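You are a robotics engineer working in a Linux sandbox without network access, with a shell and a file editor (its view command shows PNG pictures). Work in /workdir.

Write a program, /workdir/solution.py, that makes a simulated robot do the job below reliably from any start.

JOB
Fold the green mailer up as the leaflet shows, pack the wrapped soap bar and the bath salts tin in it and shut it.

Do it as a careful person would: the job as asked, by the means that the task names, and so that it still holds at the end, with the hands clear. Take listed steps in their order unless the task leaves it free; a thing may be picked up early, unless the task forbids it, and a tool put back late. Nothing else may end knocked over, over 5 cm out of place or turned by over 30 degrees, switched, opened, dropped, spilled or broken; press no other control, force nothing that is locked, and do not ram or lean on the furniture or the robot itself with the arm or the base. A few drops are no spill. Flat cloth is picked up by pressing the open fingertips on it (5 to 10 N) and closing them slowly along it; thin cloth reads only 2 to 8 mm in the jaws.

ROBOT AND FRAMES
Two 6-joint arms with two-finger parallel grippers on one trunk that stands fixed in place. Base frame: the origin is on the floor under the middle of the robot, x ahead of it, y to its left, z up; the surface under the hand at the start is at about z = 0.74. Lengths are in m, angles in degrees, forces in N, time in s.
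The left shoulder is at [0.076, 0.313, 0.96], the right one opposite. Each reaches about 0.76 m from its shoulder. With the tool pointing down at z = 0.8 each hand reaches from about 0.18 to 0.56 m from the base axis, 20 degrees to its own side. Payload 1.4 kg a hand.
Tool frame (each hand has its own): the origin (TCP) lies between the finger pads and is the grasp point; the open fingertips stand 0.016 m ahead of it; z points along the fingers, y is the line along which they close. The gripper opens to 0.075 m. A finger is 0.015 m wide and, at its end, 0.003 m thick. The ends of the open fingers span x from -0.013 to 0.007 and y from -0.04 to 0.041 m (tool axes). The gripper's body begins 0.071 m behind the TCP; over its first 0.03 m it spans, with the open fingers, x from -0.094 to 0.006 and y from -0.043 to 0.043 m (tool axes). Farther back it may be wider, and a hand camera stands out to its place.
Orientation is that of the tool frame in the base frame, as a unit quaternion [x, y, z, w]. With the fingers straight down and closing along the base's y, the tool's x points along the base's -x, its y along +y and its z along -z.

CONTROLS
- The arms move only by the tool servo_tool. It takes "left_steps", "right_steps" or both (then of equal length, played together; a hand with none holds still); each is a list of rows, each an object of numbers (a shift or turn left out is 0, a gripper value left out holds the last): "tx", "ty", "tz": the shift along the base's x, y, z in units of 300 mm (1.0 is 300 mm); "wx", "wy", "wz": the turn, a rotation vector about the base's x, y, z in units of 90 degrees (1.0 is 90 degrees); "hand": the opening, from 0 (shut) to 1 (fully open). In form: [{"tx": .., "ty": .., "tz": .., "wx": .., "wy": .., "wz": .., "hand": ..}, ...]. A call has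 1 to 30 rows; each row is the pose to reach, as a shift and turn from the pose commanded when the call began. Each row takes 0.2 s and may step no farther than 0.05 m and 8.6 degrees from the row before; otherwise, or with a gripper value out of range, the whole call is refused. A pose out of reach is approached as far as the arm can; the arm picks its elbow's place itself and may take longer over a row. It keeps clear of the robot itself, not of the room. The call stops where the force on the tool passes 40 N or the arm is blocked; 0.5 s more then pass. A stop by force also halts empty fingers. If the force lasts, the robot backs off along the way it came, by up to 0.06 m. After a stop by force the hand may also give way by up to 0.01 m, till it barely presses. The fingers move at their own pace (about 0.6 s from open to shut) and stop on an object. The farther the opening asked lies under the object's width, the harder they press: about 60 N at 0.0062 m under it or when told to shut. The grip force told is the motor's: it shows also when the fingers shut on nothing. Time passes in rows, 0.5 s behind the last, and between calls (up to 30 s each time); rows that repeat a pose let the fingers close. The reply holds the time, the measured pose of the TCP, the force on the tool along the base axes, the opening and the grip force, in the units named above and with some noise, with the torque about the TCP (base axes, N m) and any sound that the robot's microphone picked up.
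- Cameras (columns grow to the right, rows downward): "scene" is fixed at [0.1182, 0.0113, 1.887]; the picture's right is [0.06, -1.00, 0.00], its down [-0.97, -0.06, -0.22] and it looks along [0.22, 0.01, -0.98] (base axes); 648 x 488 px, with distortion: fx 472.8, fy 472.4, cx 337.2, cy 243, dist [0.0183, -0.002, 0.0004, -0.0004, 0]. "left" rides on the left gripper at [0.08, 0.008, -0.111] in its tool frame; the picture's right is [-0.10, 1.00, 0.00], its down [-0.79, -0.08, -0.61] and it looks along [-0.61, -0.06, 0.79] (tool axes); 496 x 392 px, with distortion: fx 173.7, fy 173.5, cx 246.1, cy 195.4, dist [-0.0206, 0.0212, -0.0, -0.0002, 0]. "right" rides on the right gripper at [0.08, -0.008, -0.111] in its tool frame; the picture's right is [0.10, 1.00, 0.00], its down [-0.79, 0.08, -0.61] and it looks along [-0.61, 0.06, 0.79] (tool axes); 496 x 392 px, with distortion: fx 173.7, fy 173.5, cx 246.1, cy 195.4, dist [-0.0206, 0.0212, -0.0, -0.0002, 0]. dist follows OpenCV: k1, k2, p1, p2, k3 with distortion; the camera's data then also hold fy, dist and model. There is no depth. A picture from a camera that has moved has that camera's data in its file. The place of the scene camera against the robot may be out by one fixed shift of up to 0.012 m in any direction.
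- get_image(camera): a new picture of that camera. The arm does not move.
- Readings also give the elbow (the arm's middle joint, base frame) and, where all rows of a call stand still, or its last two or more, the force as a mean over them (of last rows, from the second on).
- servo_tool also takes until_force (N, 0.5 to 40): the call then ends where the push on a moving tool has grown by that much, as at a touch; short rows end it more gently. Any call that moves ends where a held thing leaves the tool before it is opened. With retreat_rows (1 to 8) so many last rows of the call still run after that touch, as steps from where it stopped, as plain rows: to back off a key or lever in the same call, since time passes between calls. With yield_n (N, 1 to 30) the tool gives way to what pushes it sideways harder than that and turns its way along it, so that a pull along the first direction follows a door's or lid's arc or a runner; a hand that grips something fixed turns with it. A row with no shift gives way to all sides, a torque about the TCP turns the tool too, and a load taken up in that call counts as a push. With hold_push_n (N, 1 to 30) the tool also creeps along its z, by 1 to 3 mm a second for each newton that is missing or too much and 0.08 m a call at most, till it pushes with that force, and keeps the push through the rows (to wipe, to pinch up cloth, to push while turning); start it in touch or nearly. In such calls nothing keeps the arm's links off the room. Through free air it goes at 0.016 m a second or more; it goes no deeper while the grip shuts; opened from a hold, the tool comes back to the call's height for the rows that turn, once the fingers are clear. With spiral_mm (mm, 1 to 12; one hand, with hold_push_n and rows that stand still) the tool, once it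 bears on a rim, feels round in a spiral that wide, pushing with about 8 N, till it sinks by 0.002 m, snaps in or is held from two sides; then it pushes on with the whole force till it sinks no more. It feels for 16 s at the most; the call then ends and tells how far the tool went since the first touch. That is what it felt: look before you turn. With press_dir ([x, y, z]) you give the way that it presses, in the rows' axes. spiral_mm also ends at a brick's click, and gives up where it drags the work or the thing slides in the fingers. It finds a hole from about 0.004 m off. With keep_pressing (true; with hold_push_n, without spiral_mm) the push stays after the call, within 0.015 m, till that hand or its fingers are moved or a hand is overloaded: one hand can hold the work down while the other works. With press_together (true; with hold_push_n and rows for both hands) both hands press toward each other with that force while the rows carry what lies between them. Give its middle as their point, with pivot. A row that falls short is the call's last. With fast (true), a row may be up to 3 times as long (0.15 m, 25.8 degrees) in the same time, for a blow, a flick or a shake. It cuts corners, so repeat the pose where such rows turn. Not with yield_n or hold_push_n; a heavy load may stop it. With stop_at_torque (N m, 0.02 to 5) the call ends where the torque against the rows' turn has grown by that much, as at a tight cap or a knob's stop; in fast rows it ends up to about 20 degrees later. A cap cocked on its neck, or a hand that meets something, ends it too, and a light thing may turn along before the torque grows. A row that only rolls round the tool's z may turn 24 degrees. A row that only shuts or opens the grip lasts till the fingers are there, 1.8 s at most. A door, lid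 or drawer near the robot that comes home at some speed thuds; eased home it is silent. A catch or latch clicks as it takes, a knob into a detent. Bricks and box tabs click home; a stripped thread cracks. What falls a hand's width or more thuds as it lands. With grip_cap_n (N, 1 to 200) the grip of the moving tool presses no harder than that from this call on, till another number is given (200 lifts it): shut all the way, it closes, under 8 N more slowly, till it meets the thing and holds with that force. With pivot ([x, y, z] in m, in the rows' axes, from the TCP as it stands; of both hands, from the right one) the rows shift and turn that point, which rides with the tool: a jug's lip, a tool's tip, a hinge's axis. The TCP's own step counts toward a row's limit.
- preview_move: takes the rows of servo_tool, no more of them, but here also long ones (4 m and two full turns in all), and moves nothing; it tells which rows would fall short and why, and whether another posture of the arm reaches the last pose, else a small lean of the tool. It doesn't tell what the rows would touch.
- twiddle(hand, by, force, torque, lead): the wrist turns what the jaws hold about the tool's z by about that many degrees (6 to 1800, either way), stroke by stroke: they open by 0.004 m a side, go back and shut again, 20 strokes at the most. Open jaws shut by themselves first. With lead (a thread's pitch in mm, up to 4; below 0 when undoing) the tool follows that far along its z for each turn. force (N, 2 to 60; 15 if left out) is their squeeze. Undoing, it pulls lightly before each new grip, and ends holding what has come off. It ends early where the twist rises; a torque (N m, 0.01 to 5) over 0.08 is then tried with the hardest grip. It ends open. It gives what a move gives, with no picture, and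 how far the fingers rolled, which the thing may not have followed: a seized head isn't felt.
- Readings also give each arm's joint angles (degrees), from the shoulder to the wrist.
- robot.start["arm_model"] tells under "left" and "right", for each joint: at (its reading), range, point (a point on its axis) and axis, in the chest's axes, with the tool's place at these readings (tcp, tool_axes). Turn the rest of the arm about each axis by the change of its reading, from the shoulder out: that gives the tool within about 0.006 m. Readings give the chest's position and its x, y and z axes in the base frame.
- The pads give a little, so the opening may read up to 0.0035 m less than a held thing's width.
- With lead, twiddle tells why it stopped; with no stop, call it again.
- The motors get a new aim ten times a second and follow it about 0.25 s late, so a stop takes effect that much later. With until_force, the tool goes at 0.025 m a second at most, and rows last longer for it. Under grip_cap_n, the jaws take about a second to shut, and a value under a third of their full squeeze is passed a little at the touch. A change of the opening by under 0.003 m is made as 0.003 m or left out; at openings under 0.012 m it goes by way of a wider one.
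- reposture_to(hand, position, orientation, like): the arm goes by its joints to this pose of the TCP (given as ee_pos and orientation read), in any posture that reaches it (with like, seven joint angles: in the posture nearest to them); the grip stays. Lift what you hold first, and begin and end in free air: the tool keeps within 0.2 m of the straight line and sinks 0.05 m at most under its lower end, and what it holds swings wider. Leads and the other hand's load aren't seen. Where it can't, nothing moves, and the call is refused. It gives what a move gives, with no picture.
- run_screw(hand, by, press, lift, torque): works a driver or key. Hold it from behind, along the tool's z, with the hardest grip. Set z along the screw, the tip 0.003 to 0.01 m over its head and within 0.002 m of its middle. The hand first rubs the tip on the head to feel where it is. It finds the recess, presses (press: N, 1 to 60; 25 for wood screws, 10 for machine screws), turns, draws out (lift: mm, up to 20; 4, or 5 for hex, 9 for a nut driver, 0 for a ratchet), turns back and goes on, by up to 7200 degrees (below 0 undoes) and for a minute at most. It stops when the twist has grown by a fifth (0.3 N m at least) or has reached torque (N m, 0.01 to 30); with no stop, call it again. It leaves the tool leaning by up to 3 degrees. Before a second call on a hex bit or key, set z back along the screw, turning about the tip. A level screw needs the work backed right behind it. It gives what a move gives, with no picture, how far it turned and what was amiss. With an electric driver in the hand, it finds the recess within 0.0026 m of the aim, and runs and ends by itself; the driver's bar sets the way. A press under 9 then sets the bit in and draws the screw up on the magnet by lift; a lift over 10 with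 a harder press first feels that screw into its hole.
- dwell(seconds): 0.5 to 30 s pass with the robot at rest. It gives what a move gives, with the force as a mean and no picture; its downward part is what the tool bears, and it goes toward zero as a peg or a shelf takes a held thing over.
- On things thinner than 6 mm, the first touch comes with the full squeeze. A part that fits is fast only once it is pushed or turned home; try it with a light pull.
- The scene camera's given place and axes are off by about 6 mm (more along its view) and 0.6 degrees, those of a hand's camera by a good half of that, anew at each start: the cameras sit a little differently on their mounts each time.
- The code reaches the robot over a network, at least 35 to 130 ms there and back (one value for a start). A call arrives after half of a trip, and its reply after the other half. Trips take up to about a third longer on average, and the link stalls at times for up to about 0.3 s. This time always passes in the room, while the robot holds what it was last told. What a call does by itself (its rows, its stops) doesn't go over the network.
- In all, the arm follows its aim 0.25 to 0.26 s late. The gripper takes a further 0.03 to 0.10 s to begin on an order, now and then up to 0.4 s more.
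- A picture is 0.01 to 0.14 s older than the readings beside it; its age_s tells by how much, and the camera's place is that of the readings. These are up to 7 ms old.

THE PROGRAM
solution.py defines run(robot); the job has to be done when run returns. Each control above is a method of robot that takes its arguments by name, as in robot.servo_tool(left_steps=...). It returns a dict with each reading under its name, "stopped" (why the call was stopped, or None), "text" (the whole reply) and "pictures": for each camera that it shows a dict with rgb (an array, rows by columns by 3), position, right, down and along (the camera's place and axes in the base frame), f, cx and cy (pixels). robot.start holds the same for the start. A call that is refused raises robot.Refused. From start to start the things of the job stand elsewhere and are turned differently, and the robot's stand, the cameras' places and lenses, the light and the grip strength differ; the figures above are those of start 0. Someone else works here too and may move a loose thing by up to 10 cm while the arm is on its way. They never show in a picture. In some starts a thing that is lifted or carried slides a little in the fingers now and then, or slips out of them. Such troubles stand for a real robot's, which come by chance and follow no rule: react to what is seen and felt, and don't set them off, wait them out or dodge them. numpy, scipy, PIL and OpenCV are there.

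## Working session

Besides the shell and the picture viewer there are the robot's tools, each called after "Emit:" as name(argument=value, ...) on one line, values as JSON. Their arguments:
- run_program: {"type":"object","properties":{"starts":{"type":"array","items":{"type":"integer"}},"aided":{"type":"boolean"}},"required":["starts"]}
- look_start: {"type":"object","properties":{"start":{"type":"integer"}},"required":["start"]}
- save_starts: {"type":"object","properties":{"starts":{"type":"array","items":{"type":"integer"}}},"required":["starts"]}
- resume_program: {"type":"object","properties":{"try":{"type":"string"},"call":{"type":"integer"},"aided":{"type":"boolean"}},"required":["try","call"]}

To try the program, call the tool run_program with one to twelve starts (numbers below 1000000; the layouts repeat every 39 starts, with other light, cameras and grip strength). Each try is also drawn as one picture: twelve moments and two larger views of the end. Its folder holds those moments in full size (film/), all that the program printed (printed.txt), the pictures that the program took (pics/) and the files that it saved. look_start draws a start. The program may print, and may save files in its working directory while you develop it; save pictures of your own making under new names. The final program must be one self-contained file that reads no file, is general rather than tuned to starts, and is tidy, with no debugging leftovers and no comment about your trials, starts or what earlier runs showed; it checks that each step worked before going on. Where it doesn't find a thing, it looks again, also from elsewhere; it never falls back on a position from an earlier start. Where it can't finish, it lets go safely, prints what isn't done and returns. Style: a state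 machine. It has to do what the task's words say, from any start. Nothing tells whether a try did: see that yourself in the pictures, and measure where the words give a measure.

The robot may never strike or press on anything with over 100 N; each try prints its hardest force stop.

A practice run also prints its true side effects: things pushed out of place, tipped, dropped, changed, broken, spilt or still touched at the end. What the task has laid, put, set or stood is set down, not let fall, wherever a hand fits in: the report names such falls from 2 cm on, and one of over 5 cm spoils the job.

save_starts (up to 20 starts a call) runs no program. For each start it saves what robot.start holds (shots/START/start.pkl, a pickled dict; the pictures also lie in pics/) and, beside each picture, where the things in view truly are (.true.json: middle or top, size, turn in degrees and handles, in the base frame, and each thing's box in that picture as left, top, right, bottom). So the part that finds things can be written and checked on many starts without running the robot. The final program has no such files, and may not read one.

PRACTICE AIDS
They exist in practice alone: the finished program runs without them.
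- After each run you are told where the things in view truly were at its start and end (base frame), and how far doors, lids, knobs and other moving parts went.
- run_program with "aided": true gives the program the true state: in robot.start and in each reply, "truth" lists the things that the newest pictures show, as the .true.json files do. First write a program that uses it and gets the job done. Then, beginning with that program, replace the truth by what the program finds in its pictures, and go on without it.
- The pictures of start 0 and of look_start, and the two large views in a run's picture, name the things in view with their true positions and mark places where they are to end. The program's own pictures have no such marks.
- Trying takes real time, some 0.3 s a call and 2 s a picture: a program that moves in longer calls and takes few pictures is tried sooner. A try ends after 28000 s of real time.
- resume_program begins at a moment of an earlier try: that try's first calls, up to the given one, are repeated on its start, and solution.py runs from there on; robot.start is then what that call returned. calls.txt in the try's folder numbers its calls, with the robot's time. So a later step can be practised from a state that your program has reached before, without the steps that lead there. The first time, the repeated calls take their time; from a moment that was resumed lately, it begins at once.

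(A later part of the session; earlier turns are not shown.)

```bash
cd /workdir && cat src/a_geo.py src/c_arm.py src/d_rig.py
```

```text
import itertools
import re

import numpy as np
import cv2
from scipy.ndimage import median_filter, minimum_filter1d
from scipy.optimize import least_squares
from scipy.spatial.transform import Rotation

TABLE = 0.740                 # height of the table top
CARD = 0.002                  # thickness of the board
SIDES = ('left', 'right')
UP = np.array([0.0, 0.0, 1.0])
DOWN = np.diag([-1.0, 1.0, -1.0])      # fingers straight down, camera toward the robot


class Trouble(Exception):
    """A step did not work."""


class Moved(Trouble):
    """A loose thing is not where it should be."""


# ---------------------------------------------------------------- geometry

def vec(*a):
    return np.array(a, float)


def mm(*a):
    return np.array(a, float) / 1000


def unit(v):
    return np.asarray(v, float) / (np.linalg.norm(v) + 1e-12)


def skew(a):
    return np.array([[0, -a[2], a[1]], [a[2], 0, -a[0]], [-a[1], a[0], 0]], float)


def spin(w):
    """Rotation matrix of a rotation vector."""
    return cv2.Rodrigues(np.asarray(w, float))[0]


def rotvec(R):
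    return Rotation.from_matrix(R).as_rotvec()


def turn(axis, degrees):
    return spin(unit(axis) * np.radians(degrees))


def rx(degrees):
    return turn((1, 0, 0), degrees)


def ry(degrees):
    return turn((0, 1, 0), degrees)


def rz(degrees):
    return turn((0, 0, 1), degrees)


def wrap(degrees):
    return (degrees + 180) % 360 - 180


def heading(v):
    return np.degrees(np.arctan2(v[1], v[0]))


def aim(z, x):
    """The tool's axes with the fingers along z and the camera side toward x."""
    z = unit(z)
    x = unit(np.asarray(x, float) - z * np.dot(x, z))
    return np.column_stack([x, np.cross(z, x), z])


class Pose:
    """A rigid transform; pose @ pose chains them, pose(points) maps points."""

    def __init__(self, t=(0, 0, 0), R=None):
        self.t = np.array(t, float)
        self.R = np.eye(3) if R is None else R

    def __matmul__(self, other):
        return Pose(self.R @ other.t + self.t, self.R @ other.R)

    def __call__(self, points):
        return points @ self.R.T + self.t

    def inverse(self):
        return Pose(-self.R.T @ self.t, self.R.T)

    def nudged(self, x):
        """Shifted by x[:3] and turned about its origin by x[3:], in the outer axes."""
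        return Pose(self.t + x[:3], spin(x[3:]) @ self.R)

    def minus(self, other):
        return np.r_[self.t - other.t, rotvec(self.R @ other.R.T)]


def gap(a, b):
    """How far apart two poses are; a degree counts as 3 mm."""
    step = a.minus(b)
    return np.hypot(np.linalg.norm(step[:3]), 0.17 * np.linalg.norm(step[3:]))


def sin(degrees):
    return np.sin(np.radians(degrees))


def cos(degrees):
    return np.cos(np.radians(degrees))


# ---------------------------------------------------------------- the arms

JOINTS = [0, 1, 3, 4, 5, 6]                       # the joints that exist, of the seven that are read
STIFFNESS = vec(80, 80, 80, 10, 10, 10)           # N m per radian
PLAY = np.radians([0.15, 0.04, 0.0, 0.05, 0.15, 0.13])
TIP = Pose(mm(0, 0, 16))                          # the end of the fingers, from the TCP
OPENING = 0.075
BODY_FRONT, BODY_TOP = 0.172, 0.852               # the robot's own platform, which the hands keep clear of
HAND_BALLS = np.array([mm(0, 0, 0, 6), mm(80, 0, -127, 24), mm(-10, 40, -90, 8), mm(-10, -40, -90, 8),
                       mm(-90, 40, -90, 8), mm(-90, -40, -90, 8), mm(-44, 0, -150, 38), mm(-44, 0, -250, 38)])
FINGERS = np.array([mm(x, side * np.interp(z, (0, 20, 40, 55), (2.5, 8, 15, 24)), -z)       # their skin, when shut
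                    for z in range(0, 56, 2) for side in (-1, 1)
                    for x in np.linspace(np.interp(z, (0, 20, 40, 55), (-7, -26, -47, -72)), 6, 12)])


class Arm:
    """One arm's kinematics, and the difference between where it is read to be and where it is."""

    def __init__(self, name, start):
        model, chest = start['arm_model'][name], np.array(start['chest position'])
        self.name = name
        self.side = 1 if name == 'left' else -1
        self.at = np.radians(model['at'])[JOINTS]
        self.range = np.radians(model['range'])[JOINTS]
        self.points = np.array(model['point'])[JOINTS] + chest
        self.axes = np.array([unit(a) for a in np.array(model['axis'])[JOINTS]])
        self.cross = [skew(a) for a in self.axes]
        self.cross2 = [K @ K for K in self.cross]
        self.tcp = Pose(np.array(model['tcp']) + chest,
                        Rotation.from_matrix(np.transpose(model['tool_axes'])).as_matrix())
        self.ordered = self.reading(start)
        self.q = self.solve(self.ordered, self.at)[0]
        self.told_mount = self.ordered.inverse() @ View(start['pictures'][name], name).told
        self.lag = np.zeros(6)
        self.errors = np.zeros(16)                # joint zeros, camera mount, sag
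        self.tip_in_camera = self.told_mount.inverse() @ TIP
        self.rest = self.solve(Pose((0.33, self.side * 0.18, 0.86), DOWN), self.q)[0]

    def reading(self, reply):
        return Pose(reply[self.name + '_ee_pos'], Rotation.from_quat(reply[self.name + '_orientation']).as_matrix())

    def chain(self, q):
        """The TCP's pose, and each joint's point and axis."""
        R, t, points, axes = np.eye(3), np.zeros(3), np.zeros((6, 3)), np.zeros((6, 3))
        sines, cosines = np.sin(q - self.at), np.cos(q - self.at)
        for i in range(6):
            points[i], axes[i] = R @ self.points[i] + t, R @ self.axes[i]
            R = R @ (np.eye(3) + sines[i] * self.cross[i] + (1 - cosines[i]) * self.cross2[i])
            t = points[i] - R @ self.points[i]
        return Pose(t, R) @ self.tcp, points, axes

    def solve(self, goal, q):
        """Joint angles near q that put the TCP at the goal, and by how far they miss it."""
        q = q.copy()
        for _ in range(25):
            pose, points, axes = self.chain(q)
            miss = np.r_[goal.t - pose.t, 0.2 * cv2.Rodrigues(goal.R @ pose.R.T)[0].ravel()]
            if np.linalg.norm(miss) < 2e-5:
                break
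            J = np.vstack([np.cross(axes, pose.t - points).T, 0.2 * axes.T])
            step = np.linalg.solve(J.T @ J + 1e-6 * np.eye(6), J.T @ miss)
            q += step * min(1, 0.3 / np.abs(step).max())
            q = np.clip(q, self.range[:, 0] - 0.5, self.range[:, 1] + 0.5)
            q[2] = max(q[2], 0.0)
        return q, np.linalg.norm(miss)

    def weight(self, q):
        """The share of a full load that gravity puts on each joint."""
        pose, points, axes = self.chain(q)
        centres = np.array([(points[1] + points[2]) / 2, (points[2] + points[3]) / 2, points[4], pose(mm(-45, 0, -100))])
        masses = vec(1.5, 1.0, 0.7, 0.6)
        torque = [axes[j] @ np.cross(masses[k:] @ (centres[k:] - points[j]), -9.8 * UP)
                  for j, k in enumerate((0, 0, 1, 2, 3, 3))]
        return np.array(torque) / vec(1, 6, 4, 1, 1, 1)

    def slack(self, q, errors):
        """True joint angles less those that are read."""
        return errors[:6] + self.weight(q) * np.r_[0, np.radians([0.15, 0.8, 0.4, 0.8]) + errors[12:], 0]

    def mount(self, errors):
        return self.told_mount.nudged(errors[6:12])

    def camera_pose(self, q, lag, errors=None):
        errors = self.errors if errors is None else errors
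        return self.chain(q + self.slack(q, errors) - PLAY * lag)[0] @ self.mount(errors)

    def tip_pose(self, q=None):
        """Where the fingertips truly are."""
        return self.camera_pose(self.q if q is None else q, self.lag) @ self.tip_in_camera

    def angles_for(self, tip, q):
        """The readings at which the fingertips truly stand at this pose, and the room left to the joints' ends."""
        goal = tip @ (self.mount(self.errors) @ self.tip_in_camera).inverse()
        true, miss = self.solve(goal, q + self.errors[:6])
        q = true - self.slack(true, self.errors)
        room = np.degrees(np.minimum(q - self.range[:, 0], self.range[:, 1] - q).min())
        room = min(room, (np.degrees(q[2]) - 10) / 2.5)                  # a straight elbow pushes badly
        balls = tip(HAND_BALLS[:, :3]) - HAND_BALLS[:, 3:]
        clear = np.maximum(balls[:, 0] - BODY_FRONT, balls[:, 2] - BODY_TOP).min()
        return q, (min(room, clear * 1000) if miss < 1e-3 else -90.0)

    def order_for(self, q, lag):
        """The order that leaves the joints at q, when each comes there in the sense of lag."""
        load = self.weight(q)
        friction = vec(0.30, 0.27, 0.0, 0.48, 0.58, 0.58) + vec(0, 0.58, 0.63, 0.25, 0.9, 0) * np.abs(load)
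        droop = vec(0, 0.06, 0.04, 0.3, 1.1, 0) * load
        return q + np.radians(friction * lag - droop)

    def give(self, q, load):
        """The joint orders beyond the arm's place that make the fingertips push with this force and torque."""
        pose, points, axes = self.chain(q)
        return (np.cross(axes, pose(TIP.t) - points) @ load[:3] + axes @ load[3:]) / STIFFNESS


# ---------------------------------------------------------------- moving

class Key:
    """A pose of the fingertips on a path, with the opening (m), the push (N) and the torque (N m) to have there."""

    def __init__(self, t, R, grip=None, push=(0, 0, 0), wait=0, speed=None, torque=(0, 0, 0)):
        self.pose, self.load = Pose(t, R), np.array([*push, *torque], float)
        self.grip, self.push, self.wait, self.speed = grip, self.load[:3], wait, speed


class Rig:
    """Both arms, moved by the true place of their fingertips, and the cameras."""

    def __init__(self, robot):
        self.robot = robot
        self.reply = robot.start
        self.arms = {name: Arm(name, robot.start) for name in SIDES}
        self.keys = {name: self.here(name) for name in SIDES}
        self.scene_pose = View(robot.start['pictures']['scene'], 'scene').told
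        self.gains = {}
        self.clicks = 0
        self.astray = set()

    def tip(self, name):
        return self.arms[name].tip_pose()

    def here(self, name):
        pose = self.tip(name)
        return Key(pose.t, pose.R)

    def width(self, name):
        return self.reply[name + '_width']

    def look(self, name):
        reply = self.robot.get_image(camera=name)
        self.clicks += reply['text'].lower().count('click')
        view = View(reply['pictures'][name], name, self.gains.get(name, 1.0))
        if name == 'scene':
            view.pose = self.scene_pose
        else:
            arm = self.arms[name]
            view.q, view.lag = arm.solve(view.told @ arm.told_mount.inverse(), arm.q)[0], arm.lag.copy()
            view.pose = arm.camera_pose(view.q, view.lag)
        return view

    def rows(self, paths, speed):
        """The paths cut into rows of 0.2 s: for each hand a list of (pose, grip, load)."""
        rows = {name: [] for name in paths}
        last = {name: self.keys[name] for name in paths}
        for i in range(max(len(path) for path in paths.values())):
            keys = {name: path[min(i, len(path) - 1)] for name, path in paths.items()}
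            steps = {name: keys[name].pose.minus(last[name].pose) for name in paths}
            pace = 0.2 * min(key.speed or speed for key in keys.values())
            count = max(max(np.linalg.norm(s[:3]) / pace, np.linalg.norm(s[3:]) / min(0.12, 8 * pace))
                        for s in steps.values())
            count, wait = max(1, int(np.ceil(count))), max(key.wait for key in keys.values())
            for name, key in keys.items():
                for k in [*range(1, count + 1), *[count] * wait]:
                    share = k / count
                    rows[name].append((last[name].pose.nudged(steps[name] * share), key.grip,
                                       last[name].load + (key.load - last[name].load) * share))
            last = keys
        return rows

    def orders(self, name, rows):
        """TCP orders for these rows, with the joints' friction and the push allowed for."""
        arm = self.arms[name]
        q, lag, orders = arm.q, arm.lag.copy(), []
        for pose, grip, load in rows:
            new, room = arm.angles_for(pose, q)
            if room < 1.5:
                raise Trouble(f'the {name} hand cannot reach {np.round(pose.t, 3)}')
            moving = np.abs(new - q) > 3e-4
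            lag = np.where(moving, np.sign(new - q), lag)
            q = np.where(moving, new, q)
            orders.append((arm.chain(arm.order_for(new, lag) + arm.give(new, load))[0], grip))
        arm.lag = lag
        return orders

    def move(self, speed=0.15, settle=1, squeeze=None, **paths):
        """Takes the hands through their keys together; squeeze (N) caps their grip from now on."""
        paths = {name: path if isinstance(path, list) else [path] for name, path in paths.items()}
        rows = self.rows(paths, speed)
        orders = {name: self.orders(name, r + r[-1:] * settle) for name, r in rows.items()}
        for name, path in paths.items():
            self.keys[name] = path[-1]
        self.send(orders, {'grip_cap_n': squeeze} if squeeze else {})

    def trim(self, name, ways=np.eye(3), tolerance=0.0015, most=0.012):
        """Orders the hand beyond its last key, along these directions, till the fingertips have got there."""
        key, extra = self.keys[name], np.zeros(3)
        for _ in range(3):
            miss = (ways @ (key.pose.t - self.tip(name).t)) @ ways
            if np.linalg.norm(miss) < tolerance:
                break
            extra += 0.8 * miss
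            extra *= min(1, most / np.linalg.norm(extra))
            self.move(**{name: Key(key.pose.t + extra, key.pose.R, push=key.push)})

    def wait(self, seconds):
        self.take(self.robot.dwell(seconds=seconds))

    def send(self, orders, options):
        """Plays the orders in calls of 30 rows at most, and in rows that are short enough."""
        while next(iter(orders.values())):
            last = {name: self.arms[name].ordered for name in orders}
            split = {name: [] for name in orders}
            for row in zip(*orders.values()):
                steps = [pose.minus(last[name]) for name, (pose, _) in zip(orders, row)]
                count = int(max(max(np.linalg.norm(s[:3]) / 0.048, np.linalg.norm(s[3:]) / 0.145) for s in steps)) + 1
                for name, step, (pose, grip) in zip(orders, steps, row):
                    split[name] += [(last[name].nudged(step * k / count), grip) for k in range(1, count + 1)]
                    last[name] = pose
            played = self.play({name: rows[:30] for name, rows in split.items()}, options)
            orders = {name: rows[played:] for name, rows in split.items()}

    def play(self, orders, options):
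        """Makes one call, and gives the number of rows that it got through."""
        call = dict(options)
        for name, rows in orders.items():
            arm, steps = self.arms[name], []
            for pose, grip in rows:
                step = pose.minus(arm.ordered) / np.repeat([0.3, np.pi / 2], 3)
                steps.append(dict(zip(('tx', 'ty', 'tz', 'wx', 'wy', 'wz'), map(float, step))))
                if grip is not None:
                    steps[-1]['hand'] = float(np.clip(grip / OPENING, 0, 1))
            call[name + '_steps'] = steps
            arm.ordered = pose
        self.take(self.robot.servo_tool(**call))
        short = re.search(r'out of reach[^:]*: rows? (\d+)', self.reply['text'])
        emptied = re.search(r'stopped in row (\d+)[^:]*: the held thing left', self.reply['text'])
        if not (self.reply['stopped'] or short):
            return len(steps)
        for name, rows in orders.items():
            arm = self.arms[name]
            arm.ordered = rows[int(short[1]) - 1][0] if short else arm.reading(self.reply)
        if emptied and not short:                 # a mere touch of both fingers counts as a hold; grips are checked apart
            return max(1, int(emptied[1]) - 1)
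        for name in orders:
            self.keys[name] = self.here(name)
            self.astray.add(name)
        raise Trouble(f"a move was stopped: {self.reply['stopped'] or 'out of reach'}")

    def realign(self, name):
        """In free air: makes the hand's standing order certain again after a move that was cut short."""
        if name in self.astray:
            goal = self.arms[name].ordered
            self.take(self.robot.reposture_to(hand=name, position=goal.t.tolist(), like=self.reply[name + '_joint angles'],
                                              orientation=Rotation.from_matrix(goal.R).as_quat().tolist()))
            self.astray.remove(name)

    def take(self, reply):
        self.reply = reply
        self.clicks += reply['text'].lower().count('click')
        for arm in self.arms.values():
            arm.q = arm.solve(arm.reading(reply), np.radians(reply[arm.name + '_joint angles'])[JOINTS])[0]
```

```bash
cd /workdir && cat src/g_job.py src/j_lid.py src/m_machine.py
```

```text
# ---------------------------------------------------------------- the job

LEFT, RIGHT = -1, 1
HAND = {LEFT: 'left', RIGHT: 'right'}
LETTER = {LEFT: 'L', RIGHT: 'R'}
EDGE_PUSHES = ((3, 4, 6), (2.5, 3.5, 7), (3.5, 4, 5), (2, 3, 6))        # the grip's and the arm's push (N), and the tilt
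PINS = {'front': (14, 44, (54, -4, 50), 22), 'on lid': (45, 145, (30, 28, 80), 20), 'lid': (-12, -34, (28, 28, 90), 17), 'wall': (28, 24, (30, 8, 90), 20),
        'side': (48, -18, (8, 12, 0), 16), 'flap': (48, -22, (8, 12, 0), 22), 'wing': (40, -18, (15, 0, 90), 14)}
FRONT_PLAN = {10: (22, 6, 90, 40, -108), 45: (30, 16, 90, 40, -108), 90: (36, 25, 95, 42, -108),
              125: (42, 30, 105, 62, -106)}
FRONT_EAR_PLAN = {0: (20, 25, 90, 129, -72), 35: (25, 22, 90, 128, -80), 80: (50, 8, 80, 125, -92),
                  150: (38, -12, 80, 122, -76)}
BACK_EAR_PLAN = {0: (60, 10, 0, 128, 90), 80: (45, 30, 0, 128, 99), 150: (25, 53, 0, 128, 79)}
BACK_WALL_PLAN = {8: (26, 36, 0.8), 55: (30, 24, 1.0), 140: (-50, 13, 2.5), 162: (-70, 10, 4.0)}
FLAP_PLAN = {15: (42, 11, 52, 1.5, 0, 3.5), 35: (40, 9, 50, 1.5, 0, 3.5), 48: (35, 7, 48, 1.5, 14, 3.5),
             60: (32, 5, 46, 1.5, 28, 3.5), 75: (30, 4, 45, 1.5, 28, 2), 91: (28, 4, 42, 1.5, 28, 1)}
TOP_ARC = ((25, 35, 38, 6), (50, 40, 32, 9.5), (75, 42, 22, 11.5), (95, 45, 14, 12.5))    # top, inner wall, lean, push
BACK_PLAN = {0: (74, 3, 0, 78, 86)}
ASTRIDE = (35, 26, 90)
DRAG_SPOTS = [(-190, -25), (190, -25), (-196, 15), (196, 15), (-115, -85), (115, -85), (-115, 85), (115, 85),
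              (-110, 185), (110, 185), (0, 255), (0, 170), (0, 0), (0, -85)]
ASIDE_DEPTHS = {LEFT: (0.5, 0.45, 0.4), RIGHT: (0.37, 0.33, 0.29)}
ASIDE_HEADINGS = {LEFT: (5,), RIGHT: (20, 50, 80, -20)}
PACKED_AT = {'soap': (-20, 3, 90), 'tin': (38, 0, 180)}
LOOKOUTS = [(0.27, 0.36, 0.95, -25), (0.36, 0.36, 0.93, 25), (0.40, 0.25, 0.99, -20), (0.30, 0.22, 0.97, -80)]
HOME = Mailer.lying(0.38, 0.0, -86).pose
PLACES = sorted((Mailer.lying(0.38 + 0.012 * i, 0.025 * j, -86 + 4 * k).pose
                 for i in range(-5, 9) for j in range(-3, 8) for k in range(-6, 6)),
                key=lambda pose: gap(pose, HOME))
AMPLE = 10.0                  # slack beyond this is of no further use
SIDE_VIEWS = [(30, 5, 85), (10, 5, 70), (-10, 10, 50)]
FREE_DOUBT, PRESSED_DOUBT, SCENE_DOUBT = (0.0015, 0.4), (0.006, 2.0), (0.0015, 0.08)    # of a camera's pose: m, degrees
CREASE = 0.8                  # a crease's stiffness, in N m per radian and metre
YIELD, SET = 15.0, 0.6        # a crease keeps about this share of what it is bent beyond this angle
CREASE_LENGTH = {name: np.ptp(OUTLINE[name] @ vec(*PANELS[name][2], 0)) for name in NAMES[1:]}


def steps(first, last, size):
    return np.linspace(first, last, max(1, int(np.ceil(abs(last - first) / size))) + 1)


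def between(table, at):
    """The row of a table of rows by number, interpolated."""
    return [np.interp(at, list(table), column) for column in np.transpose(list(table.values()))]


def ear_name(s, wall):
    return f'ear{wall[0].upper()}{LETTER[s]}'


def hand_axes(yaw, out=0.0, roll=0.0):
    """Fingers down with the camera on the side opposite the heading yaw; out tilts them toward that heading."""
    return rz(yaw) @ ry(-out) @ rx(roll) @ DOWN


class Job:
    def __init__(self, robot):
        self.rig = Rig(robot)
        self.box = self.table = None
        self.things = {'soap': Thing('soap', LEFT, 0.046), 'tin': Thing('tin', RIGHT, 0.051)}
        self.pinned = None
        self.attempt = 0
        self.loose = set()                        # the creases that have been bent and can still give

    def park_key(self, name, grip=None):
        side = self.rig.arms[name].side
        return Key((0.27, side * 0.36, 0.95), hand_axes(-side * 25), grip)

    def park(self, *names, grip=None):
        self.rig.move(speed=0.2, settle=1, **{name: self.park_key(name, grip) for name in names or SIDES})

    def survey(self):
        rig = self.rig
        self.park(grip=OPENING)
        views = [rig.look(name) for name in ('scene', *SIDES)]
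        blank, score = search_blank(views)
        note('search', blank.pose.t, blank.yaw, score)
        shots = []
        for name in SIDES:
            side = rig.arms[name].side
            for x, y, z, yaw, out, roll in ((0.33, 0.10, 0.92, -20, 0, 0), (0.30, 0.02, 0.86, 10, 20, -15),
                                            (0.40, 0.02, 0.87, -50, 15, 15), (0.36, -0.03, 0.86, -90, 25, 0),
                                            (0.28, 0.04, 0.85, -100, -5, -15), (0.38, 0.12, 0.85, -110, 10, 25),
                                            (0.35, 0.14, 0.85, -45, -10, -10)):
                rig.move(speed=0.2, settle=2, **{name: Key((x, side * y, z), hand_axes(side * yaw, out, side * roll))})
                shots.append(rig.look(name))
            self.park(name)
        self.box = calibrate(rig, blank, shots)
        scene = rig.look('scene')
        rig.gains = balance([*shots, scene], self.box)
        if locate_camera(scene, self.box, (16, 10, 5, 3, 3)) is not None:
            rig.scene_pose = scene.pose
        note('blank', self.box.pose.t, self.box.yaw, 'scene', scene.pose.minus(scene.told))
        views = [*shots, scene, *[rig.look(name) for name in SIDES]]
        for thing in self.things.values():
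            if not thing.find(views):
                self.search(thing)
        self.table = Table(views, self.box, self.things.values())
        self.surveyed(views)

    def aside(self, thing):
        return np.linalg.norm(thing.pose.t - self.spot_for(thing)) < 0.04

    def see(self, pose=None, **angles):
        """Brings the mailer's model up to date from pictures.

        pose is where it has been slid to, and angles gives the expected angle and the range of each crease that has
        been worked on.  For those, the free hands also look from the side.
        """
        rig = self.rig
        self.loose |= set(angles)
        free = [s for s in HAND if not self.pinned or self.pinned[0] != s]
        sights = [Sight(rig.look(HAND[s]), FREE_DOUBT if s in free else PRESSED_DOUBT) for s in HAND]
        above = Sight(rig.look('scene'), SCENE_DOUBT)
        lookouts = {}
        for s in free if angles else ():
            keys = (self.key(s, 180, y, 105, (32, front, twist)) for y, front, twist in SIDE_VIEWS)
            lookouts[HAND[s]] = next((key for key in keys if self.slack(s, key) > 4), self.ready(s))
        if lookouts:
            rig.move(speed=0.2, settle=2, **lookouts)
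            sights += [Sight(rig.look(name), FREE_DOUBT) for name in lookouts]
            rig.move(speed=0.2, settle=0, **{HAND[s]: self.ready(s) for s in free})
        self.box, share = track([*sights, above], self.box, pose or self.box.pose, angles, self.loose)
        return share

    def withdraw(self):
        """Lets go, and takes both hands away along their fingers and upward."""
        self.pinned = None
        for s, name in HAND.items():
            here = self.rig.here(name)
            here.grip = min(OPENING, self.rig.width(name) + 0.016)
            back = self.backed(here, 0.05)
            high = self.raised(back, max(0.0, 0.9 - back.pose.t[2]))
            for keys in ([here, here, here], [back], [high], [self.park_key(name)]):
                try:
                    self.go(s, keys, speed=0.1)
                except Trouble:
                    continue
            self.rig.realign(name)



    # ------------------------------------------------------------ the lid's flaps

    def on_tuck(self, lid, tuck, grip, out=0.0, askew=0.0, **more):
        """The key at which the left hand has the tuck flap's left end between its fingers."""
        box, slant = self.box.folded(lid=lid, tuck=tuck), 15
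        R = box.panels['tuck'].R @ ry(askew) @ aim((cos(slant), -sin(slant), 0), (0, -1, 0))
        return Key(box.at(-58, 249, 0, 'tuck') - R[:, 2] * out / 1000, R, grip, **more)

    def fold_tuck(self, end=112):
        """Takes the tuck flap by its end and rolls it over."""
        self.pin(RIGHT, 'side')
        lid, tuck, key = self.box.angles['lid'], self.box.angles['tuck'], self.on_tuck
        self.go(LEFT, [key(lid + 12, tuck - 12, 0.06, 90, 22), key(lid + 4, tuck, 0.06, 45, 18),
                       key(lid + 4, tuck, 0.06, 0, 8, speed=0.06), key(lid + 5, tuck, 0.03)])
        self.go(LEFT, key(lid + 5, tuck, 0.0, wait=5), squeeze=40)
        self.peek(LEFT, 'tuck gripped')
        self.go(LEFT, [key(np.interp(a, (60, end), (lid + 5, 66 - end)), a, 0.0) for a in steps(tuck, end, 10)],
                speed=0.08)
        self.peek(LEFT, 'tuck over')
        self.rig.wait(2)
        rest = SET * (end - YIELD)
        self.go(LEFT, [key(np.interp(a, (rest, end), (lid, 66 - end)), a, 0.0) for a in steps(end, rest, 10)], speed=0.08)
        self.go(LEFT, [key(lid, rest, 0.03, wait=2, speed=0.08), key(lid, rest, 0.03, 45, speed=0.08),
                       key(lid + 8, rest, 0.03, 80, 15), self.ready(LEFT)])
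        self.see(tuck=(58, 30), lid=(lid, 15))

    def at_wing(self, s, out, front, opening, **more):
        """The key at which the foremost fingertip stands this far (mm) out from the wing's crease and before the lid."""
        box, slant = self.box, 5
        R = box.panels['lid'].R @ ry(-s * 15) @ aim((-s * cos(slant), -sin(slant), 0), (0, -1, 0))
        across = R[:, 1] * np.sign(R[:, 1] @ box.way(0, 0, 1, 'lid'))
        return Key(box.at(s * (82.6 + out), 173, front, 'lid') - across * opening / 2000, R, opening / 1000, **more)

    def fold_wing(self, s, gap=21, hold=6):
        """Sweeps a wing round with one finger, the other passing behind the lid, and pinches it over."""
        self.pin(-s, 'side' if s == LEFT else 'wing')
        rest, lid = self.box.angles['wing' + LETTER[s]], self.box.angles['lid']

        def key(*a, **more):
            return self.at_wing(s, *a, **more)

        behind = 53 * sin(rest) - 20
        self.go(s, [key(110, behind + 40, 10), key(85, behind, 10), key(42, behind, 10, speed=0.08)])
        sweep = [key(42 * cos(a) + 2, 42 * sin(a) + np.interp(a, (0, 20, 45, 75, 100), (-2, 8, 10, 3, 0)),
                     np.interp(a, (20, 75), (10, 56))) for a in steps(rest, 105, 15)]
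        self.go(s, sweep, speed=0.06)
        self.peek(s, 'swept')
        self.go(s, [key(-24, 32, 48), key(-31, 22, 34)], speed=0.05, squeeze=20)
        self.peek(s, 'under')
        self.go(s, key(-36, gap - 10, gap, wait=2), speed=0.04)
        self.peek(s, 'pinched')
        self.rig.wait(hold)
        self.go(s, [key(-30, 24, 36), key(-12, 38, 50), key(12, 40, 50), key(70, 50, 50)], speed=0.08)
        self.go(s, self.ready(s))
        self.see(lid=(lid - 3, 15), **{'wing' + LETTER[s]: (92, 30)})

    # ------------------------------------------------------------ shutting

    def on_lid(self, lid, force, gap=0.0, reach=95, drag=0.0, **more):
        """The key at which the left hand's shut fingers hold the lid at this angle by its outer face."""
        box, R = self.box.folded(lid=lid), self.axes(LEFT, (42, np.interp(lid, (-35, 0), (12, 0)), 0))
        gap += box.pierced('lid', Pose(box.at(0, 118 + reach, 0, 'lid'), R)(FINGERS))
        return Key(box.at(0, 118 + reach, -gap, 'lid'), R, 0.0, force * box.way(0, -drag, 1, 'lid'), **more)

    def crease_lid(self):
        """Swings the lid down, its wings going inside, while the other hand keeps the mailer from sliding."""
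        self.unpin()
        lid, lean = self.box.angles['lid'], (38, 23, 100)

        def swing(first, last):
            return [self.on_lid(a, np.interp(a, (lid, 10), (0, 1)), 0, np.interp(a, (0, 85), (98, 75)), np.interp(a, (0, 25), (0, 1)))
                    for a in steps(first, last, 10)]

        behind = self.on_lid(lid, 0, 12)
        self.rig.move(left=[self.key(LEFT, 160, 100, 200, (42, 10, 0)),
                            Key(behind.pose.t + self.box.way(-0.06, 0.01, 0.05), behind.pose.R), behind],
                      right=[self.key(RIGHT, 60, -100, 100, lean), self.key(RIGHT, -8, -78, 38, lean), self.key(RIGHT, -8, -60, 36, lean)])
        self.peek(-1, 'behind')
        self.rig.move(speed=0.06, left=swing(lid, 30), right=self.key(RIGHT, -8, -60, 36, lean, push=self.box.way(0, 0.6)))
        self.peek(-1, '30')
        self.go(RIGHT, [self.key(RIGHT, -8, -75, 36, lean), self.key(RIGHT, 90, -90, 90, lean), self.ready(RIGHT)])
        self.peek(-1, 'alone')
        self.go(LEFT, swing(30, 74), speed=0.06)
        self.peek(-1, '74')
        self.rig.wait(3)
        back = [self.on_lid(a, 0.5, 0, 75) for a in (60, 45, 30, 22)]
        self.go(LEFT, [*back, self.raised(back[-1], 0.05), self.ready(LEFT)], speed=0.08)
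        self.see(lid=(42, 25))

    def astride(self, lid, tuck, force, gap=0.0, **more):
        """The key at which the right hand has one fingertip on the tuck flap and the other on or over the lid."""
        box, opening = self.box.folded(lid=lid, tuck=tuck), 0.046
        across = box.way(0, cos(ASTRIDE[1]), sin(ASTRIDE[1]))
        reach = ((opening - 0.003) * -across @ box.way(0, 0, 1, 'lid')) / sin(tuck)
        tip = box.at(0, 227.3 + (38 if tuck < 95 else min(42, 1000 * reach)), -1 - gap, 'tuck')
        return Key(tip + across * opening / 2, self.axes(RIGHT, ASTRIDE), opening, force * box.way(0, 0, 1, 'tuck'), **more)

    def over_lid(self, lid, force, gap=0.0, **more):
        """The key at which the rear finger of the open right hand holds the lid down."""
        box, opening = self.box.folded(lid=lid), 0.072
        across = box.way(0, cos(ASTRIDE[1]), sin(ASTRIDE[1]))
        return Key(box.at(0, 186, -2 - gap, 'lid') - across * opening / 2, self.axes(RIGHT, ASTRIDE), opening,
                   force * box.way(0, 0, 1, 'lid'), **more)

    def tuck_in(self):
        """With the left hand behind the mailer, the right one bends the tuck flap in and takes the lid down."""
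        lid, tuck, lean = self.box.angles['lid'], self.box.angles['tuck'], (48, 0, 90)
        self.go(LEFT, [self.key(LEFT, 140, 110, 100, lean), self.key(LEFT, -50, 116, 40, lean), self.key(LEFT, -60, 112, 8, lean),
                     self.key(LEFT, -60, 90, 4, lean, speed=0.04), self.key(LEFT, -60, 90, 2, lean, push=-6 * UP)])
        start = self.astride(lid, tuck, 0, 12)
        self.go(RIGHT, [self.backed(start, 0.06), start])
        self.peek(1, 'at tuck')
        self.go(RIGHT, [self.astride(lid, tuck + 15, 0.8), self.astride(min(lid, 44), 90, 1.6), self.astride(44, 114, 2.2)],
                speed=0.04)
        self.peek(1, 'bent')
        self.go(RIGHT, [self.astride(56, 115, 2.1), self.astride(65, 112, 1.8)], speed=0.04)
        self.peek(1, 'entered')
        self.go(RIGHT, [self.over_lid(68, 0.8, wait=2), self.over_lid(78, 1.5), self.over_lid(90, 3), self.over_lid(91, 6)],
                speed=0.04)
        self.peek(1, 'down')
        self.rig.wait(6)
        self.go(RIGHT, [*self.let_up(RIGHT), self.over_lid(90, 0, 70), self.ready(RIGHT)])
        self.go(LEFT, [*self.let_up(LEFT), self.key(LEFT, -45, 115, 40, lean), self.key(LEFT, 60, 110, 150, lean), self.ready(LEFT)])
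        self.see(lid=(91, 45), tuck=(88, 35))
# ---------------------------------------------------------------- the order of work

class Step:
    """One step: what it is for, how it is done, and how it shows that it is done."""

    def __init__(self, purpose, act, done, tries=3, usual=True):
        self.purpose, self.act, self.done, self.tries, self.usual = purpose, act, done, tries, usual


def bent(least, *panels):
    return lambda job: sum(job.box.angles[panel] for panel in panels) >= least


def ear_step(s, wall):
    return Step(f'fold the {HAND[s]} ears in', lambda job: job.fold_ear(s, wall), bent(68, ear_name(s, wall)))


def side_steps(s):
    top, inner = 'top' + LETTER[s], 'inner' + LETTER[s]
    return [Step('stand the front wall upright', lambda job: job.touch_up(s, 'front'), bent(82, 'front'), usual=False),
            Step('stand the back wall upright', lambda job: job.touch_up(s, 'back'), bent(82, 'back'), usual=False),
            Step(f'lift the {HAND[s]} flap', lambda job: job.lift_flap(s), bent(9, top, inner), 8),
            Step(f'roll the {HAND[s]} wall in', lambda job: job.roll_side(s), lambda job: job.locked(top), 4)]


def wing_step(s):
    return Step(f'fold the {HAND[s]} wing', lambda job: job.fold_wing(s), bent(84, 'wing' + LETTER[s]))


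def packing_step(name):
    return Step(f'pack the {name}', lambda job: job.pack(job.things[name]), lambda job: job.holds(job.things[name]), 6)


STAGES = [       # the steps of one stage are done with the mailer in one place
    [Step('lift the front wall', lambda job: job.lift_front(), bent(8, 'front'), 8)],
    [Step('lift the lid\'s wing', lambda job: job.lift_wing(), bent(25, 'wingL'), 8),
     Step('fold the back wall up', lambda job: job.fold_back_wall(), bent(70, 'back'))],
    [Step('fold the front wall up', lambda job: job.fold_front_wall(), bent(70, 'front')),
     *[ear_step(s, wall) for s in (LEFT, RIGHT) for wall in ('back', 'front')], *side_steps(RIGHT), *side_steps(LEFT)],
    [Step('fold the tuck flap', lambda job: job.fold_tuck(), bent(42, 'tuck')), wing_step(LEFT), wing_step(RIGHT)],
    [packing_step('soap'), packing_step('tin'),
     Step('crease the lid', lambda job: job.crease_lid(), bent(28, 'lid')),
     Step('shut the lid', lambda job: job.tuck_in(), bent(86, 'lid'))]]


class Machine:
    """The state machine.  Each state is a method that gives the next state."""

    def __init__(self, job):
        self.job = job
        self.stages = [list(stage) for stage in STAGES]
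        self.placed = False
        self.tries = self.troubles = 0

    def run(self):
        state = self.survey
        while state:
            try:
                state = state()
            except Trouble as trouble:
                note('TROUBLE', trouble)
                self.troubles += 1
                self.reason = str(trouble)
                state = self.recover if self.troubles < 15 else self.give_up

    def survey(self):
        self.job.survey()
        return self.clear

    def clear(self):
        """Gets the soap and the tin out of the way of the folding."""
        job = self.job
        for thing in job.things.values():
            for _ in range(4):
                if not job.aside(thing):
                    job.put_aside(thing)
            if not job.aside(thing):
                raise Trouble(f'the {thing.name} stays in the way')
            job.park(HAND[thing.side])
        job.see(job.box.pose)
        self.cleared = True
        return self.choose

    def choose(self):
        """Strikes the steps that are done off the list."""
        while self.stages and self.stages[0][0].done(self.job):
            self.stages[0].pop(0)
            self.tries = 0
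            if not self.stages[0]:
                self.stages.pop(0)
                self.placed = False
        if not self.stages:
            return self.finish
        if self.tries >= self.stages[0][0].tries:
            self.reason = 'it did not work in several tries'
            return self.give_up
        return self.place

    def place(self):
        """Slides the mailer to where there is room for the stage, or for its first steps, unless it stands well enough."""
        job, (step, *rest) = self.job, self.stages[0]
        if self.placed and job.rehearse([step])(job.box.pose) > 2:
            return self.work
        rest = [later for later in rest if later.usual]
        for count in dict.fromkeys((len(rest), len(rest) // 2, 0)):
            goal, room = job.place_for([step, *rest[:count]])
            if goal:
                slack = job.rehearse([step, *rest[:count]])
                note('PLACE', goal.t, round(heading(goal.R[:, 0])), count, len(rest), 'room', round(room), 'here', round(slack(job.box.pose)), 'gap', round(gap(job.box.pose, goal), 3))
                if gap(job.box.pose, goal) > 0.04 or slack(job.box.pose) < min(room, AMPLE) - 3:
                    job.bring(goal, slack)
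                self.placed = True
                return self.work
        raise Trouble(f'there is no room on the table to {step.purpose}')

    def work(self):
        self.job.attempt = self.tries
        self.tries += 1
        note('STEP', self.stages[0][0].purpose, self.tries)
        save(self.job, machine=self)
        self.stages[0][0].act(self.job)
        return self.choose

    def recover(self):
        self.job.withdraw()
        if self.job.table is None:
            return self.survey
        self.job.see(self.job.box.pose)
        for thing in self.job.things.values():
            if not self.job.holds(thing):
                self.job.search(thing)
        return self.choose if getattr(self, 'cleared', False) else self.clear

    def finish(self):
        self.job.unpin()
        self.job.park()
        print('Done: the mailer is folded, packed and shut.')

    def give_up(self):
        print(f'Not done: {", ".join(dict.fromkeys(step.purpose for stage in self.stages for step in stage))} '
              f'({self.reason}).')
        note('GIVE UP', self.reason)
        self.job.withdraw()
```

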